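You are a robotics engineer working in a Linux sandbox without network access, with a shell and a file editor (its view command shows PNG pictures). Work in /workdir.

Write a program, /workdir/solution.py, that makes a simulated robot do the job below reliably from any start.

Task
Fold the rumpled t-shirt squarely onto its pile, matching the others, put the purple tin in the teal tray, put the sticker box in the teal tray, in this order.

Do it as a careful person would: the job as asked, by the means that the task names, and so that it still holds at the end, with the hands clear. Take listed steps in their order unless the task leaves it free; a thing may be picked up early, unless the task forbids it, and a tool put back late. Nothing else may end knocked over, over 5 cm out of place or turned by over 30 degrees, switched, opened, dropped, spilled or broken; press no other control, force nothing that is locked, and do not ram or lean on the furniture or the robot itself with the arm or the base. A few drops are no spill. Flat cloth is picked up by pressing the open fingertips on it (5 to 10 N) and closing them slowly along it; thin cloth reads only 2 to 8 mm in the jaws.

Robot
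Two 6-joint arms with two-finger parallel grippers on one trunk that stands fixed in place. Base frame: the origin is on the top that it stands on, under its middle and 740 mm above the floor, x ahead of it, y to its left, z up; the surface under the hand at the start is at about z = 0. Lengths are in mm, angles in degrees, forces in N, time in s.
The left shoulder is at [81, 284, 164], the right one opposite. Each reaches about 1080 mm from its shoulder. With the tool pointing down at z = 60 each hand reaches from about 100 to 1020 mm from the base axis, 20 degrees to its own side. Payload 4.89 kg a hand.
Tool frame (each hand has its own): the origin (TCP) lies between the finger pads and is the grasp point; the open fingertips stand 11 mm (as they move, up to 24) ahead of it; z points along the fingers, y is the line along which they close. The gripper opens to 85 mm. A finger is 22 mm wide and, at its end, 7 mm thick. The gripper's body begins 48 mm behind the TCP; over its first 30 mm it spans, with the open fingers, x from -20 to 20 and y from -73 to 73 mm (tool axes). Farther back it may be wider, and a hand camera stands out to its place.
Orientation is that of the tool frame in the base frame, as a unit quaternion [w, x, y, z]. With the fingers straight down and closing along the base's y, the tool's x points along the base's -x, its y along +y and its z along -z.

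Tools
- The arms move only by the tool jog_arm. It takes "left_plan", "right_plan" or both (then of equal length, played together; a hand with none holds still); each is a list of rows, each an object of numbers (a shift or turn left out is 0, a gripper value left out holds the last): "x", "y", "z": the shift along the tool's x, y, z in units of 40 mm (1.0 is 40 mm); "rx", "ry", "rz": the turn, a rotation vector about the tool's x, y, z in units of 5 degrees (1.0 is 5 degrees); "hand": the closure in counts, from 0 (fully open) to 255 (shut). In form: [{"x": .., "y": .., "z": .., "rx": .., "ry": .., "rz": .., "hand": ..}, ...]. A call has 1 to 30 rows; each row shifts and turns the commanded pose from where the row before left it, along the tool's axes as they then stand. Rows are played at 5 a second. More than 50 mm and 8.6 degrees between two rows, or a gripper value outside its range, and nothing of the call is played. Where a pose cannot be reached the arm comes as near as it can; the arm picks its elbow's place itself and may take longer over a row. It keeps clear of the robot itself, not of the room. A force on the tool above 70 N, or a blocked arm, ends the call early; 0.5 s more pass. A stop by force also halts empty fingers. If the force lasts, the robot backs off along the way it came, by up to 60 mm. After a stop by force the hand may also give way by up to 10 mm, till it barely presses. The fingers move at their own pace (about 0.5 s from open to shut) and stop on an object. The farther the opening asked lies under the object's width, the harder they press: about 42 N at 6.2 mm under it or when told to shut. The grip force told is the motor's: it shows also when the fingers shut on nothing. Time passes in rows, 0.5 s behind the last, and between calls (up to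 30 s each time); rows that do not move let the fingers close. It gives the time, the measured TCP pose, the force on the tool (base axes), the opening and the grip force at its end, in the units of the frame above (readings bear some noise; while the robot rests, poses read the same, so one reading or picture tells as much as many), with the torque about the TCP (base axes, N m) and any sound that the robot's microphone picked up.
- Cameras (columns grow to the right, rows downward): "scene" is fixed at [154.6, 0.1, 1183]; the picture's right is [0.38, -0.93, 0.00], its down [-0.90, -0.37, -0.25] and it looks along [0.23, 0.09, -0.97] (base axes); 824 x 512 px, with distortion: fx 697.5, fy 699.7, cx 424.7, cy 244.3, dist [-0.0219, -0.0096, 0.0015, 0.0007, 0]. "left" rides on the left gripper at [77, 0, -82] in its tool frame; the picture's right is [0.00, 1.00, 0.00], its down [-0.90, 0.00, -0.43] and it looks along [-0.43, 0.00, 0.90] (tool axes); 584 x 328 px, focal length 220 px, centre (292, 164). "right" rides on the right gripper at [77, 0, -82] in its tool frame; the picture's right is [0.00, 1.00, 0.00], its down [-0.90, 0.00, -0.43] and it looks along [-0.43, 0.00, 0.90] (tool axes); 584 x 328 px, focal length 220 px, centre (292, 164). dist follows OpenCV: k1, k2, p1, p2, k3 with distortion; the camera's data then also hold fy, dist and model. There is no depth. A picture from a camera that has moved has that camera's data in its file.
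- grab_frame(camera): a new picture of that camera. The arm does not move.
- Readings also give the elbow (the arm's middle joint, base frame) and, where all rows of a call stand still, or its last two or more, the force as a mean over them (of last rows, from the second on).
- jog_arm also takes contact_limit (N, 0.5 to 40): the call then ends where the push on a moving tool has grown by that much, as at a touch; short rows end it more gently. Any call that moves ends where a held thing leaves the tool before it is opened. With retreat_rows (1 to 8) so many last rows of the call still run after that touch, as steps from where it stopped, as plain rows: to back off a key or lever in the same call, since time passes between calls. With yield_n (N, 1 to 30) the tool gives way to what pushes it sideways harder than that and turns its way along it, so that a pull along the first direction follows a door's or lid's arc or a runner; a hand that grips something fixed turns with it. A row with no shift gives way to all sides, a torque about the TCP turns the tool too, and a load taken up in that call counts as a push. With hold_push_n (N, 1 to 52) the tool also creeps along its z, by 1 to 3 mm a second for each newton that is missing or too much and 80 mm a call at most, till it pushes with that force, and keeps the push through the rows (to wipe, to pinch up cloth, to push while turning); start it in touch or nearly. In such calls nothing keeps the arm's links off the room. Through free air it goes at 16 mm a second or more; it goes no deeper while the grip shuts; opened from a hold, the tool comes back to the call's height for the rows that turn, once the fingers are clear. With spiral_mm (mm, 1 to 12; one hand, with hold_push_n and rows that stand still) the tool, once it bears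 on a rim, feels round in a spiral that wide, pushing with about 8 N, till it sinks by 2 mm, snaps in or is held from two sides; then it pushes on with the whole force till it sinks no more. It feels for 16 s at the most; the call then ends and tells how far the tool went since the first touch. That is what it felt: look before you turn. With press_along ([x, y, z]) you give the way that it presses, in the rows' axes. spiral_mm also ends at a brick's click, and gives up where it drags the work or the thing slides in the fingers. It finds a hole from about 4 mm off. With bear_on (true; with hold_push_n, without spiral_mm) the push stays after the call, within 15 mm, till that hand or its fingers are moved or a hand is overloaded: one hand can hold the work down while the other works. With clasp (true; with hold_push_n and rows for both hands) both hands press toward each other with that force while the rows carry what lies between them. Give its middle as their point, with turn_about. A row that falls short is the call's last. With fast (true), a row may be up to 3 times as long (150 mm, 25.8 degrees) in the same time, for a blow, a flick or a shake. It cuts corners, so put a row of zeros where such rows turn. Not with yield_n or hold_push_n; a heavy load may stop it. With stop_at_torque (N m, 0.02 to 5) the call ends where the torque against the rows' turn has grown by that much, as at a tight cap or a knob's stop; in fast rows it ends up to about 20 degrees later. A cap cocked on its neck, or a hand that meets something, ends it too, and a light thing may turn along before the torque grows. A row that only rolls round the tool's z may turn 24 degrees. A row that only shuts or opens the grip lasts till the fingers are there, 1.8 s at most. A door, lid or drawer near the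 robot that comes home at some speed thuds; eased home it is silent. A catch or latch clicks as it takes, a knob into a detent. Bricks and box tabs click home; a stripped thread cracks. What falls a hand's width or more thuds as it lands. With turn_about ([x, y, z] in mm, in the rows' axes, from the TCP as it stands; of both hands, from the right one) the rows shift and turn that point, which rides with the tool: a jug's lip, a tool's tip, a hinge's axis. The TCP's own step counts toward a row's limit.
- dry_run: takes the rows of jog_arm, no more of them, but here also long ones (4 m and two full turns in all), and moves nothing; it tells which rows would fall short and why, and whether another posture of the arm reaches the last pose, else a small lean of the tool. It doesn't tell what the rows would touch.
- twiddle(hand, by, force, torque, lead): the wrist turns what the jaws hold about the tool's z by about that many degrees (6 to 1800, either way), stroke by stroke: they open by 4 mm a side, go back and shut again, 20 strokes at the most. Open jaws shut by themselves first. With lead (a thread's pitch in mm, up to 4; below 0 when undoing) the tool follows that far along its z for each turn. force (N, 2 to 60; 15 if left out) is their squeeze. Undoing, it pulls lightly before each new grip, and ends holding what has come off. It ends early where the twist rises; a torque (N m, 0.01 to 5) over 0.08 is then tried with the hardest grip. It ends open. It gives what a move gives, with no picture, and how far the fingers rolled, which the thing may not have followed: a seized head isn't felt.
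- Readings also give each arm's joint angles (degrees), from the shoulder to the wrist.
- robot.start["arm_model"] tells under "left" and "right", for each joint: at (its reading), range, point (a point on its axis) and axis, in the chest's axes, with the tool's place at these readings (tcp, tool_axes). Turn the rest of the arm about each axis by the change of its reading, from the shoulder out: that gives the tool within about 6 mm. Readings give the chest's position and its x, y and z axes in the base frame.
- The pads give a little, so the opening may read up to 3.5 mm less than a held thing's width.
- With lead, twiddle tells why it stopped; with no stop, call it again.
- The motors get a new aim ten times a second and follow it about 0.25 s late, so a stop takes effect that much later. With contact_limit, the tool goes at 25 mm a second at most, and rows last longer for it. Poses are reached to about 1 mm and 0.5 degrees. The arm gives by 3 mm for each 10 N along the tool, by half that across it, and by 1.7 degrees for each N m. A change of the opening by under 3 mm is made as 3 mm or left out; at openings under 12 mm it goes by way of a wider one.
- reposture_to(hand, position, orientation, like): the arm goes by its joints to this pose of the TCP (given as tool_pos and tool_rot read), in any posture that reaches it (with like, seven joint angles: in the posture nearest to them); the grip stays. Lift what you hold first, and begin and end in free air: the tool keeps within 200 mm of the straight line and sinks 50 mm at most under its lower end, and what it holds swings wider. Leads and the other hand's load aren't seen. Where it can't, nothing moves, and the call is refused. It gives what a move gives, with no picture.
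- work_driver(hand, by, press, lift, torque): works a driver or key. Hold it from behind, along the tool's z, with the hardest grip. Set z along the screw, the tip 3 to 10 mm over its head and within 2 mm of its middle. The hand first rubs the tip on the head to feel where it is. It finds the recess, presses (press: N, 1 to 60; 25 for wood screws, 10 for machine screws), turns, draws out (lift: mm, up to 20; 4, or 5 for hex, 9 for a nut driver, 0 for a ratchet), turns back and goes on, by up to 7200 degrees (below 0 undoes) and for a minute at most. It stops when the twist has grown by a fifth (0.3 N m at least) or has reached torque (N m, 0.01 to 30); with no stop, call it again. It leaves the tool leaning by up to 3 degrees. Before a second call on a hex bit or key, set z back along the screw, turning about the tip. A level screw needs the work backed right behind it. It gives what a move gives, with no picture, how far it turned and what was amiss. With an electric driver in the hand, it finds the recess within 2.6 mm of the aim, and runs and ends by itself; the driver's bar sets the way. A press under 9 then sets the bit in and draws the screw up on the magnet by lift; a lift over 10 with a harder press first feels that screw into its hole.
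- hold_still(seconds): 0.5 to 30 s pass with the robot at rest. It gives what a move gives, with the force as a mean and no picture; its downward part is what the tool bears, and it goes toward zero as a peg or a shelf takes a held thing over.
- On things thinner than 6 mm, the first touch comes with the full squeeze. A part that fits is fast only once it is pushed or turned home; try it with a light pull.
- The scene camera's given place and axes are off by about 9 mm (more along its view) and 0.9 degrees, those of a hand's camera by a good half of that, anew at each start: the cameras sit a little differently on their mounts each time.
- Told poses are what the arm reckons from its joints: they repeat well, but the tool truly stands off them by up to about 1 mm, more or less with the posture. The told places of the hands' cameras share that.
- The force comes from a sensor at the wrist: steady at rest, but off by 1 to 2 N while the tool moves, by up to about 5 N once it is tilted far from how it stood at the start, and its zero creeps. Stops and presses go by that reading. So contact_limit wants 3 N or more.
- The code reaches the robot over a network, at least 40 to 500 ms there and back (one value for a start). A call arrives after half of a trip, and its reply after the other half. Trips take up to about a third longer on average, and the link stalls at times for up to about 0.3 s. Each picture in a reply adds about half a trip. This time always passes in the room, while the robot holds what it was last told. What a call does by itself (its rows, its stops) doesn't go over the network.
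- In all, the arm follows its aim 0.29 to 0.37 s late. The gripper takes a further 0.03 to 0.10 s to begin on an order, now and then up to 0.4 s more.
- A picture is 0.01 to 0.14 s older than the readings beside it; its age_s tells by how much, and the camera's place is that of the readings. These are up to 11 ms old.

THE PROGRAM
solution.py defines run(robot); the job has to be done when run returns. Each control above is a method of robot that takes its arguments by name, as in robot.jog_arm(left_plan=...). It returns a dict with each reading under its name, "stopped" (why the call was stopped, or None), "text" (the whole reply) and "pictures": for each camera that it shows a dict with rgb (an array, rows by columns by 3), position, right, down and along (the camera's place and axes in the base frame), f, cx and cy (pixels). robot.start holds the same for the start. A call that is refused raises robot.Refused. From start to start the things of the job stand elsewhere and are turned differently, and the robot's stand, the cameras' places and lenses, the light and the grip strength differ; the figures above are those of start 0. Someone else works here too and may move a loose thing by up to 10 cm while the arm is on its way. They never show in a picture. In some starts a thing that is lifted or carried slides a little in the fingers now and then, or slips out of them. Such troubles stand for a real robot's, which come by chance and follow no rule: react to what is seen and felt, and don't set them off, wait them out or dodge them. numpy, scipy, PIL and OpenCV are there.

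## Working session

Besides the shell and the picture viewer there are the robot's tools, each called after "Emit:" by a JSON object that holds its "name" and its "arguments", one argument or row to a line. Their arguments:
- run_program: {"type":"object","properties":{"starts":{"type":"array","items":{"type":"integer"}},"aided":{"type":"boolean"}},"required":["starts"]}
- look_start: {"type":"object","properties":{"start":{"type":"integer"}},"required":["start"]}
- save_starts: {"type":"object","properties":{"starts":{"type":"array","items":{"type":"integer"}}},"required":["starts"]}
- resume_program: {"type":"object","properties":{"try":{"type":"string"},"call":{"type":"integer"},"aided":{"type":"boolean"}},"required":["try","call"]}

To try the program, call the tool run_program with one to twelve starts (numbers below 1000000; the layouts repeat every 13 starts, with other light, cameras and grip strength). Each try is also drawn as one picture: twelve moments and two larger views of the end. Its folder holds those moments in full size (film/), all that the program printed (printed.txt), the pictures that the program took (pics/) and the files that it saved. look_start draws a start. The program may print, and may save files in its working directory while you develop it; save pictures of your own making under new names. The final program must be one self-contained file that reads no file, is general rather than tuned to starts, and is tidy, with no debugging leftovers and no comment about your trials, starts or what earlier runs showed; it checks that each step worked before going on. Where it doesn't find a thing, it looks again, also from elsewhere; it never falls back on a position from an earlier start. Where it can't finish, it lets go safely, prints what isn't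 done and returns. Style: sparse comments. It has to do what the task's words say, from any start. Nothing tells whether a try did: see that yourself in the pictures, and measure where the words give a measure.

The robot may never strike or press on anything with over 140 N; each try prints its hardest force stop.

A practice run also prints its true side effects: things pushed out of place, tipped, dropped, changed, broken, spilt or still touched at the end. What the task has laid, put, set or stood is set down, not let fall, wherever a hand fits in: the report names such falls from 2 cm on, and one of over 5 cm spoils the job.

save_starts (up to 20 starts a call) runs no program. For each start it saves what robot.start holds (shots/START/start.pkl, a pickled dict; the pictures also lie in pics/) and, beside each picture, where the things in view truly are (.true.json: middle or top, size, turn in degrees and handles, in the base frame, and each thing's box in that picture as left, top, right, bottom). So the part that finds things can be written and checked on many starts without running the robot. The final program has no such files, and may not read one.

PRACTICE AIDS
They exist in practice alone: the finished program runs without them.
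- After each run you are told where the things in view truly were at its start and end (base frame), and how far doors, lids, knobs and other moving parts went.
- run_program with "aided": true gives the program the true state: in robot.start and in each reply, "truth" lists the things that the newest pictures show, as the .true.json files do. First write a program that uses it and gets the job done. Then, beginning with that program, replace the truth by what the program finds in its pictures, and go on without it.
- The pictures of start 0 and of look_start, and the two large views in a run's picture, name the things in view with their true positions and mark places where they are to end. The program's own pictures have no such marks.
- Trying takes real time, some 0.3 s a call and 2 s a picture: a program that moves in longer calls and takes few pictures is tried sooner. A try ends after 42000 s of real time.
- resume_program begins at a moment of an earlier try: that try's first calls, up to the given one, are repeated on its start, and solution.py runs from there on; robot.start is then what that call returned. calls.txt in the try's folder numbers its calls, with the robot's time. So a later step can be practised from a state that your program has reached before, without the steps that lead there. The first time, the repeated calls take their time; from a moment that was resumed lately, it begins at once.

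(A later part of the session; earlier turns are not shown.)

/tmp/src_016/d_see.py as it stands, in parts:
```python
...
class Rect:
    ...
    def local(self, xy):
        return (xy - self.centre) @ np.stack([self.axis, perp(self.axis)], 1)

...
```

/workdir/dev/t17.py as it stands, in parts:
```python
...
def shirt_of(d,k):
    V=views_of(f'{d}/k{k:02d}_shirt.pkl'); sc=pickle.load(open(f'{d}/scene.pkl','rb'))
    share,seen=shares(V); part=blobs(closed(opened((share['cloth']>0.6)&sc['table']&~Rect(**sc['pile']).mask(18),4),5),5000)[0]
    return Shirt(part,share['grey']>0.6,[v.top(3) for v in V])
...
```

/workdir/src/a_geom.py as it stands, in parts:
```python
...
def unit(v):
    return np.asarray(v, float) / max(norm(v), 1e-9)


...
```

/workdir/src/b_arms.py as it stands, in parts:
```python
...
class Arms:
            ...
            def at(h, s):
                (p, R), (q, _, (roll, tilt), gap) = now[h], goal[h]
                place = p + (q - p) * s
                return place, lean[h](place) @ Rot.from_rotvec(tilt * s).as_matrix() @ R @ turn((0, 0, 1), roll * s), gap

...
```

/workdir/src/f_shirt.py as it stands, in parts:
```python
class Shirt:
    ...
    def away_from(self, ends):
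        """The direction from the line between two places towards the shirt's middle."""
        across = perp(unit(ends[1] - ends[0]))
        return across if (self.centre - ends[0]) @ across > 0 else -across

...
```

View /workdir/pics/v.png

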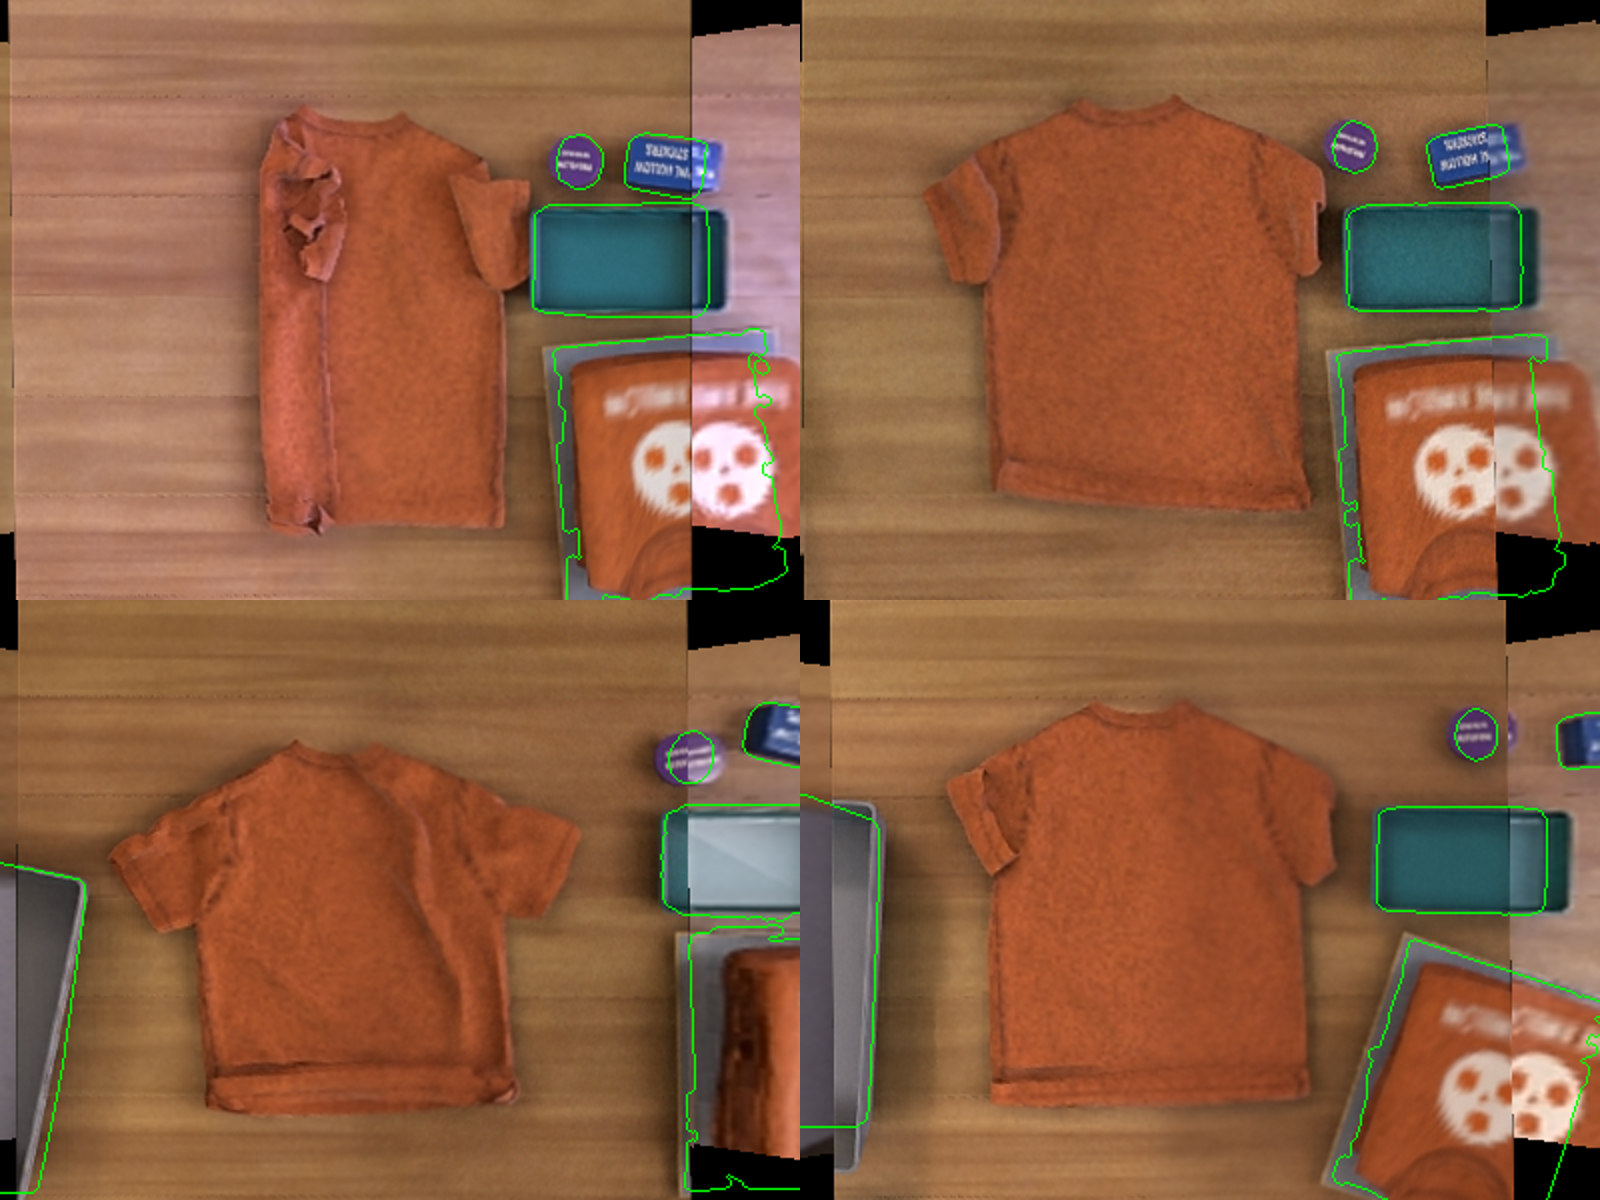

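```bash
cd /workdir; for s in 67 74 75 76; do echo "== $s"; grep -v "^           \[" runs/019_start$s/log.txt | grep -B7 "^TROUBLE stopped" | sed 's/ w=[0-9]*//; s/e=\[[^]]*\] //g; s/; the commanded.*//' | cut -c1-200; done; python3 - <<'E'
import re,glob,collections
rows=[]
for f in glob.glob('/workdir/runs/01[69]_start*/log.txt'):
    L=[l for l in open(f) if l.startswith('    #')]
    for a,b in zip(L,L[1:]):
        if 'hold_push_n' in a:
            A=dict((h,(float(g),float(F))) for h,g,F in re.findall(r'\| (\w) .*?g=([\d.]+)/([\d.]+)',a))
            B=dict((h,(float(g),float(F))) for h,g,F in re.findall(r'\| (\w) .*?g=([\d.]+)/([\d.]+)',b))
            rows+=[(*A[h],*B[h]) for h in A if h in B]
print(len(rows))
import numpy as np
R=np.array(rows)
for lo,hi in ((0,3),(3,4),(4,5),(5,7),(7,12),(12,30),(30,60)):
    m=(R[:,1]>=lo)&(R[:,1]<hi); print(lo,hi,m.sum(),'gap',R[m,0].mean().round(1) if m.any() else '', 'after:',np.histogram(R[m,3],[0,3,4,5,7,12,30,60])[0], 'empty',(R[m,2]<0.5).sum())
E
```

```text
== 67
    #70 t=136.0 n=3  | l [233, 288, 398] F=[0.5, 0.8, -0.2] g=5.6/4.3 | r [609, 290, 397] F=[-1.3, -0.4, 0.0] g=4.4/23.5  
    #71 t=137.6 n=3  | l [226, 288, 399] F=[0.4, -0.3, -0.4] g=5.6/4.2 | r [615, 291, 397] F=[-1.5, -0.3, -0.3] g=4.4/23.7  
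    #72 t=139.2 n=3  | l [219, 288, 398] F=[0.8, -0.1, -0.1] g=5.2/3.7 | r [622, 290, 398] F=[-2.0, -0.5, -0.1] g=4.4/24.2  
    #73 t=140.8 n=3  | l [212, 288, 398] F=[1.1, 0.7, 0.3] g=5.2/4.1 | r [629, 291, 398] F=[-2.0, -0.3, -0.4] g=4.4/23.9  
    #74 t=142.4 n=3  | l [205, 288, 398] F=[1.1, 0.4, 0.2] g=5.2/3.8 | r [636, 291, 398] F=[-2.9, -0.5, -0.1] g=4.4/23.8  
    #75 t=144.1 n=3  | l [198, 288, 398] F=[1.3, 0.1, 0.5] g=4.8/3.3 | r [643, 291, 398] F=[-2.6, -0.3, -0.4] g=4.4/24.2  
    #76 t=145.4 n=3  | l [191, 288, 398] F=[-0.6, 0.6, 0.1] g=0.0/19.7 | r [651, 291, 397] F=[-0.5, -0.3, -0.2] g=4.4/23.6 STOP stopped in row 3 (left hand): the held thing left the tool
TROUBLE stopped in row 3 (left hand): the held thing left the tool
== 74
    #74 t=121.4 n=3  | l [226, 341, 398] F=[1.2, -0.2, -0.6] g=1.9/1.9 | r [615, 337, 395] F=[-2.7, 1.2, -0.5] g=2.9/19.5  
    #75 t=122.8 n=3  | l [219, 341, 398] F=[0.6, -1.0, -0.7] g=1.9/1.9 | r [623, 337, 395] F=[-2.7, 0.7, -0.9] g=2.9/19.6  
    #76 t=124.1 n=3  | l [212, 341, 397] F=[0.8, -1.0, -0.7] g=2.6/2.3 | r [630, 337, 395] F=[-3.1, 0.9, -1.2] g=2.9/19.9  
    #77 t=125.5 n=3  | l [205, 341, 397] F=[1.7, -0.2, 0.1] g=2.6/1.9 | r [637, 337, 394] F=[-3.7, 0.6, -0.9] g=2.9/19.6  
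    #78 t=126.8 n=3  | l [198, 342, 397] F=[2.1, -0.8, -0.3] g=2.6/2.6 | r [643, 337, 394] F=[-3.7, 0.1, -0.9] g=2.9/19.8  
    #79 t=128.2 n=3  | l [191, 341, 397] F=[2.0, -0.7, -0.4] g=2.6/1.9 | r [650, 337, 394] F=[-4.1, 0.3, -1.0] g=2.9/19.5  
    #80 t=129.3 n=3  | l [184, 341, 398] F=[-0.9, 0.0, -0.3] g=0.0/15.7 | r [658, 337, 395] F=[-1.9, 0.8, -0.7] g=2.9/19.9 STOP stopped in row 3 (left hand): the held thing left the tool
TROUBLE stopped in row 3 (left hand): the held thing left the tool
== 75
    #91 t=157.8 n=17  | l [270, 282, 398] F=[-0.5, 0.2, -0.6] g=2.0/22.2 | r [570, 283, 395] F=[-0.5, 1.7, 0.7] g=5.2/2.9  
    #92 t=159.1 n=3  | l [271, 282, 398] F=[-0.4, 0.3, -0.3] g=2.0/21.6 | r [570, 283, 395] F=[-0.3, 1.5, 1.2] g=5.2/3.0  
    #93 t=160.5 n=3  | l [264, 282, 398] F=[0.3, 0.0, -0.5] g=2.0/22.3 | r [577, 283, 395] F=[-0.4, 2.3, 1.7] g=5.2/2.8  
    #94 t=161.9 n=3  | l [257, 282, 398] F=[0.3, 0.7, -0.1] g=2.0/21.9 | r [584, 282, 395] F=[-1.3, 1.6, 1.1] g=5.2/3.2  
    #95 t=163.3 n=3  | l [250, 282, 397] F=[0.7, 0.5, -0.4] g=2.0/21.6 | r [591, 282, 395] F=[-1.2, 1.6, 0.9] g=5.2/2.7  
    #96 t=164.7 n=3  | l [243, 282, 398] F=[1.4, 0.2, -0.6] g=2.0/22.2 | r [598, 283, 395] F=[-2.5, 2.0, 1.4] g=5.2/3.2  
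    #97 t=165.8 n=3  | l [236, 281, 398] F=[-0.2, 0.1, -1.0] g=2.0/21.4 | r [606, 283, 395] F=[-0.5, 2.2, 2.4] g=0.0/18.2 STOP stopped in row 3 (right hand): the held thing left the tool
TROUBLE stopped in row 3 (right hand): the held thing left the tool
--
    #250 t=458.7 n=3  | l [271, 282, 398] F=[0.3, 0.1, 0.0] g=2.8/21.8 | r [569, 284, 394] F=[-1.2, 2.4, 0.4] g=4.1/3.1  
    #251 t=460.1 n=3  | l [264, 283, 398] F=[0.1, 0.6, -0.2] g=2.8/21.6 | r [576, 283, 393] F=[-0.6, 2.2, 0.8] g=4.1/3.7  
    #252 t=461.5 n=3  | l [256, 282, 397] F=[0.2, -0.1, -0.3] g=2.8/21.2 | r [583, 284, 393] F=[-1.8, 2.1, 1.3] g=4.1/3.4  
    #253 t=462.9 n=3  | l [250, 282, 397] F=[1.1, 0.1, -0.8] g=2.8/21.4 | r [590, 284, 394] F=[-1.7, 1.9, 1.3] g=4.1/2.9  
    #254 t=464.2 n=3  | l [243, 282, 397] F=[1.4, 0.2, -0.1] g=2.8/21.6 | r [597, 283, 393] F=[-2.6, 0.8, 0.8] g=4.1/3.1  
    #255 t=465.6 n=3  | l [235, 283, 398] F=[1.7, 0.0, -0.5] g=2.8/21.8 | r [604, 283, 393] F=[-2.4, 1.4, 1.3] g=3.6/3.1  
    #256 t=466.7 n=3  | l [228, 282, 397] F=[-0.4, -0.2, -0.7] g=2.8/22.0 | r [611, 284, 393] F=[-0.4, 1.5, 1.3] g=0.0/17.8 STOP stopped in row 3 (right hand): the held thing left the tool
TROUBLE stopped in row 3 (right hand): the held thing left the tool
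== 76
    #188 t=367.7 n=3  | l [258, 319, 398] F=[1.1, -0.4, -0.3] g=3.6/2.9 | r [584, 318, 395] F=[0.6, 2.6, -0.2] g=4.0/29.7  
    #189 t=369.1 n=3  | l [251, 319, 398] F=[1.0, -0.2, -0.8] g=3.6/3.2 | r [592, 318, 395] F=[0.1, 2.4, 0.3] g=4.0/30.1  
    #190 t=370.6 n=3  | l [243, 319, 398] F=[1.1, -0.3, 0.0] g=3.6/2.8 | r [598, 318, 395] F=[0.6, 2.1, -0.7] g=4.0/30.2  
    #191 t=372.1 n=3  | l [236, 320, 398] F=[1.8, -0.2, -0.2] g=3.6/2.8 | r [606, 318, 395] F=[0.5, 2.0, -0.3] g=4.0/29.6  
    #192 t=373.5 n=3  | l [230, 319, 398] F=[2.2, -0.4, -0.2] g=3.6/2.7 | r [613, 318, 394] F=[-0.4, 2.0, -1.1] g=3.6/30.1  
    #193 t=375.0 n=3  | l [222, 320, 398] F=[3.6, 0.1, -0.4] g=3.6/3.2 | r [619, 318, 394] F=[-1.4, 1.3, 0.4] g=3.6/30.0  
    #194 t=376.2 n=3  | l [215, 319, 399] F=[0.9, -0.1, -0.1] g=0.0/24.1 | r [627, 318, 394] F=[0.7, 2.2, 0.2] g=3.6/29.9 STOP stopped in row 3 (left hand): the held thing left the tool
TROUBLE stopped in row 3 (left hand): the held thing left the tool
301
0 3 5 gap 3.8 after: [1 0 0 0 0 4 0] empty 0
3 4 18 gap 4.3 after: [ 3  0  1  0  0 10  4] empty 0
4 5 28 gap 4.1 after: [3 7 5 0 0 8 5] empty 0
5 7 58 gap 4.3 after: [ 4  7 19 20  0  2  6] empty 0
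7 12 63 gap 4.6 after: [ 0  0  3 22 29  9  0] empty 0
12 30 91 gap 4.3 after: [ 0  0  0  0  6 84  1] empty 2
30 60 38 gap 3.5 after: [ 0  0  0  0  0  1 37] empty 1
```

```bash
cd /workdir; cat dev/t17.py; cat > dev/t22.py <<'E'
exec(open('/workdir/dev/t17.py').read().split("if __name__")[0])
import re
def trace(*a): pass
for d in sorted(glob.glob('/workdir/runs/0'+sys.argv[1]+'_start*')):
    k=None
    for l in open(d+'/log.txt'):
        if l.startswith('KEEP'): k=int(l.split()[1])
        if l.startswith('spread'):
            sh=shirt_of(d,k)
            if isinstance(sh,tuple): sh=sh[0]
            hem=sh.hem()
            if not hem: continue
            foot, axis = (hem[0] + hem[1]) / 2, sh.away_from(hem)
            body = Rect(foot, axis, 0, 0); local = body.local(sh.points); L = local[np.abs(local[:, 1]) < 100, 0].max()
            top = local[(local[:, 0] > L - 24) & (np.abs(local[:, 1]) < 130), 1]; neck=(top.max() + top.min()) / 2
            body.axis = unit(body.at(L, neck) - foot); local = body.local(sh.points); L = local[np.abs(local[:, 1]) < 100, 0].max()
            drop=[round(L-local[np.abs(local[:,1]-y)<4,0].max()) for y in (130,88,50,0,-50,-88,-130)]
            print(d[-2:],k,'L',round(L),'top',round(np.ptp(top)),'drop',drop,'sl',round(local[:,1].max()),round(local[:,1].min()),'neck',round(neck))
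E
python3 dev/t22.py '1[69]' 2>&1 | tail -60
```

```text
exec(open('/workdir/dev/ks.py').read().split("if __name__")[0])
def shirt_of(d,k):
    V=views_of(f'{d}/k{k:02d}_shirt.pkl'); sc=pickle.load(open(f'{d}/scene.pkl','rb'))
    share,seen=shares(V); part=blobs(closed(opened((share['cloth']>0.6)&sc['table']&~Rect(**sc['pile']).mask(18),4),5),5000)[0]
    return Shirt(part,share['grey']>0.6,[v.top(3) for v in V])
if __name__=='__main__':
  for s in (52,53,55,58,59,61,62,64):
    for k in range(3,11):
        d=f'/workdir/runs/016_start{s}'
        if not glob.glob(f'{d}/k{k:02d}_shirt.pkl'): continue
        sh=shirt_of(d,k); hem=sh.hem()
        if hem:
            print(s,k,[ii(p) for p in hem],sh.face_up(hem),[ii(p) for p in sh.sleeves(hem)]); sh.spread(hem,0)
Traceback (most recent call last):
  File "/workdir/dev/t22.py", line 1, in <module>
    exec(open('/workdir/dev/t17.py').read().split("if __name__")[0])
    ~~~~^^^^^^^^^^^^^^^^^^^^^^^^^^^^^^^^^^^^^^^^^^^^^^^^^^^^^^^^^^^^
  File "<string>", line 1
    exec(open('/workdir/dev/ks.py').read().split("
                                                 ^
SyntaxError: unterminated string literal (detected at line 1)
```

```bash
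cd /workdir; sed -i '1s/.*/exec(open("\/workdir\/dev\/t17.py").read().rsplit("if __name__",1)[0])/' dev/t22.py; python3 dev/t22.py '1[69]' 2>&1 | tail -60
```

```text
53 5 L 327 top 259 drop [5, 13, 17, 13, 2, 1, 5] sl 245 -224 neck 0
53 6 L 431 top 194 drop [34, 15, 3, 14, 0, 20, 39] sl 183 -196 neck 9
55 5 L 311 top 259 drop [7, 7, 10, 30, 10, 6, -1] sl 233 -260 neck 0
55 6 L 418 top 186 drop [44, 23, 6, 15, 2, 19, 37] sl 200 -173 neck -7
58 6 L 419 top 194 drop [37, 13, 0, 18, 10, 28, 53] sl 194 -213 neck 23
59 5 L 329 top 258 drop [8, 5, 5, 4, 3, 0, -1] sl 225 -251 neck 0
59 6 L 408 top 172 drop [43, 22, 1, 7, 2, 23, 74] sl 242 -201 neck 4
61 5 L 324 top 260 drop [0, 1, 3, 7, 11, 10, 17] sl 248 -244 neck 0
61 6 L 423 top 175 drop [40, 20, 10, 11, 11, 25, 45] sl 237 -175 neck 10
62 10 L 320 top 258 drop [0, 0, 4, 18, 14, 12, 14] sl 235 -215 neck 1
66 12 L 388 top 170 drop [42, 24, 8, 8, 2, 23, 85] sl 217 -187 neck -4
67 10 L 397 top 183 drop [31, 10, 10, 8, 12, 26, 44] sl 228 -172 neck 26
67 11 L 413 top 184 drop [30, 9, 12, 9, 13, 25, 43] sl 204 -186 neck 31
68 6 L 409 top 178 drop [38, 19, 0, 9, 13, 30, 49] sl 248 -232 neck 17
68 7 L 429 top 196 drop [33, 16, 0, 14, 3, 24, 43] sl 207 -195 neck 15
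69 9 L 401 top 166 drop [48, 25, 6, 7, 3, 26, 57] sl 206 -205 neck 4
69 10 L 387 top 186 drop [39, 19, 4, 10, 7, 19, 40] sl 224 -208 neck 0
69 11 L 362 top 188 drop [35, 17, 4, 15, 9, 22, 41] sl 205 -204 neck 6
69 12 L 333 top 198 drop [35, 16, 0, 14, 3, 19, 36] sl 198 -198 neck 0
70 6 L 422 top 177 drop [37, 19, 5, 12, 15, 22, 57] sl 177 -194 neck 7
70 7 L 404 top 182 drop [42, 21, 2, 13, 8, 21, 46] sl 183 -198 neck 3
70 8 L 389 top 180 drop [36, 17, 4, 14, 2, 23, 45] sl 196 -188 neck 10
70 9 L 377 top 191 drop [34, 13, 5, 12, 4, 21, 43] sl 201 -188 neck 17
70 13 L 370 top 184 drop [39, 19, 0, 12, 8, 29, 45] sl 228 -232 neck 14
71 8 L 358 top 176 drop [39, 20, 3, 13, 12, 27, 49] sl 232 -239 neck 11
71 9 L 358 top 194 drop [35, 17, 0, 18, 6, 23, 42] sl 211 -179 neck 8
71 10 L 383 top 205 drop [30, 11, 6, 12, 6, 21, 38] sl 207 -190 neck 16
72 6 L 412 top 194 drop [42, 21, 2, 13, 0, 19, 38] sl 189 -203 neck -8
72 7 L 402 top 194 drop [38, 19, 0, 13, 3, 20, 39] sl 187 -191 neck 4
72 8 L 389 top 196 drop [39, 17, 1, 13, 0, 17, 36] sl 189 -190 neck 0
72 9 L 377 top 200 drop [37, 17, 3, 14, 0, 18, 36] sl 195 -189 neck 0
72 11 L 396 top 182 drop [38, 21, 0, 9, 1, 20, 43] sl 204 -194 neck -2
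72 12 L 380 top 186 drop [37, 18, 2, 12, 2, 21, 41] sl 200 -202 neck 0
73 6 L 415 top 178 drop [39, 21, 2, 13, 6, 20, 41] sl 188 -189 neck 1
73 7 L 412 top 184 drop [37, 19, 0, 14, 6, 26, 45] sl 196 -170 neck 11
73 8 L 415 top 166 drop [38, 24, 3, 17, 14, 29, 53] sl 191 -179 neck 13
73 9 L 409 top 180 drop [38, 21, 4, 13, 10, 23, 46] sl 186 -184 neck 9
74 10 L 392 top 184 drop [39, 18, 2, 12, 2, 21, 43] sl 192 -193 neck 0
74 11 L 381 top 192 drop [35, 19, 4, 13, 11, 20, 41] sl 192 -210 neck 1
76 8 L 369 top 166 drop [47, 25, 11, 7, 6, 26, 42] sl 205 -245 neck 1
76 9 L 381 top 202 drop [36, 17, 4, 9, 6, 19, 36] sl 181 -209 neck 2
76 10 L 394 top 190 drop [34, 18, 0, 13, 3, 20, 41] sl 190 -194 neck 6
77 8 L 410 top 172 drop [76, 22, 2, 12, 2, 25, 43] sl 203 -239 neck 5
77 9 L 419 top 160 drop [35, 17, 2, 10, 12, 28, 46] sl 203 -225 neck 29
77 10 L 419 top 178 drop [32, 15, 2, 9, 9, 28, 48] sl 195 -226 neck 30
77 12 L 407 top 154 drop [88, 21, 0, 8, 6, 32, 78] sl 183 -185 neck 20
```

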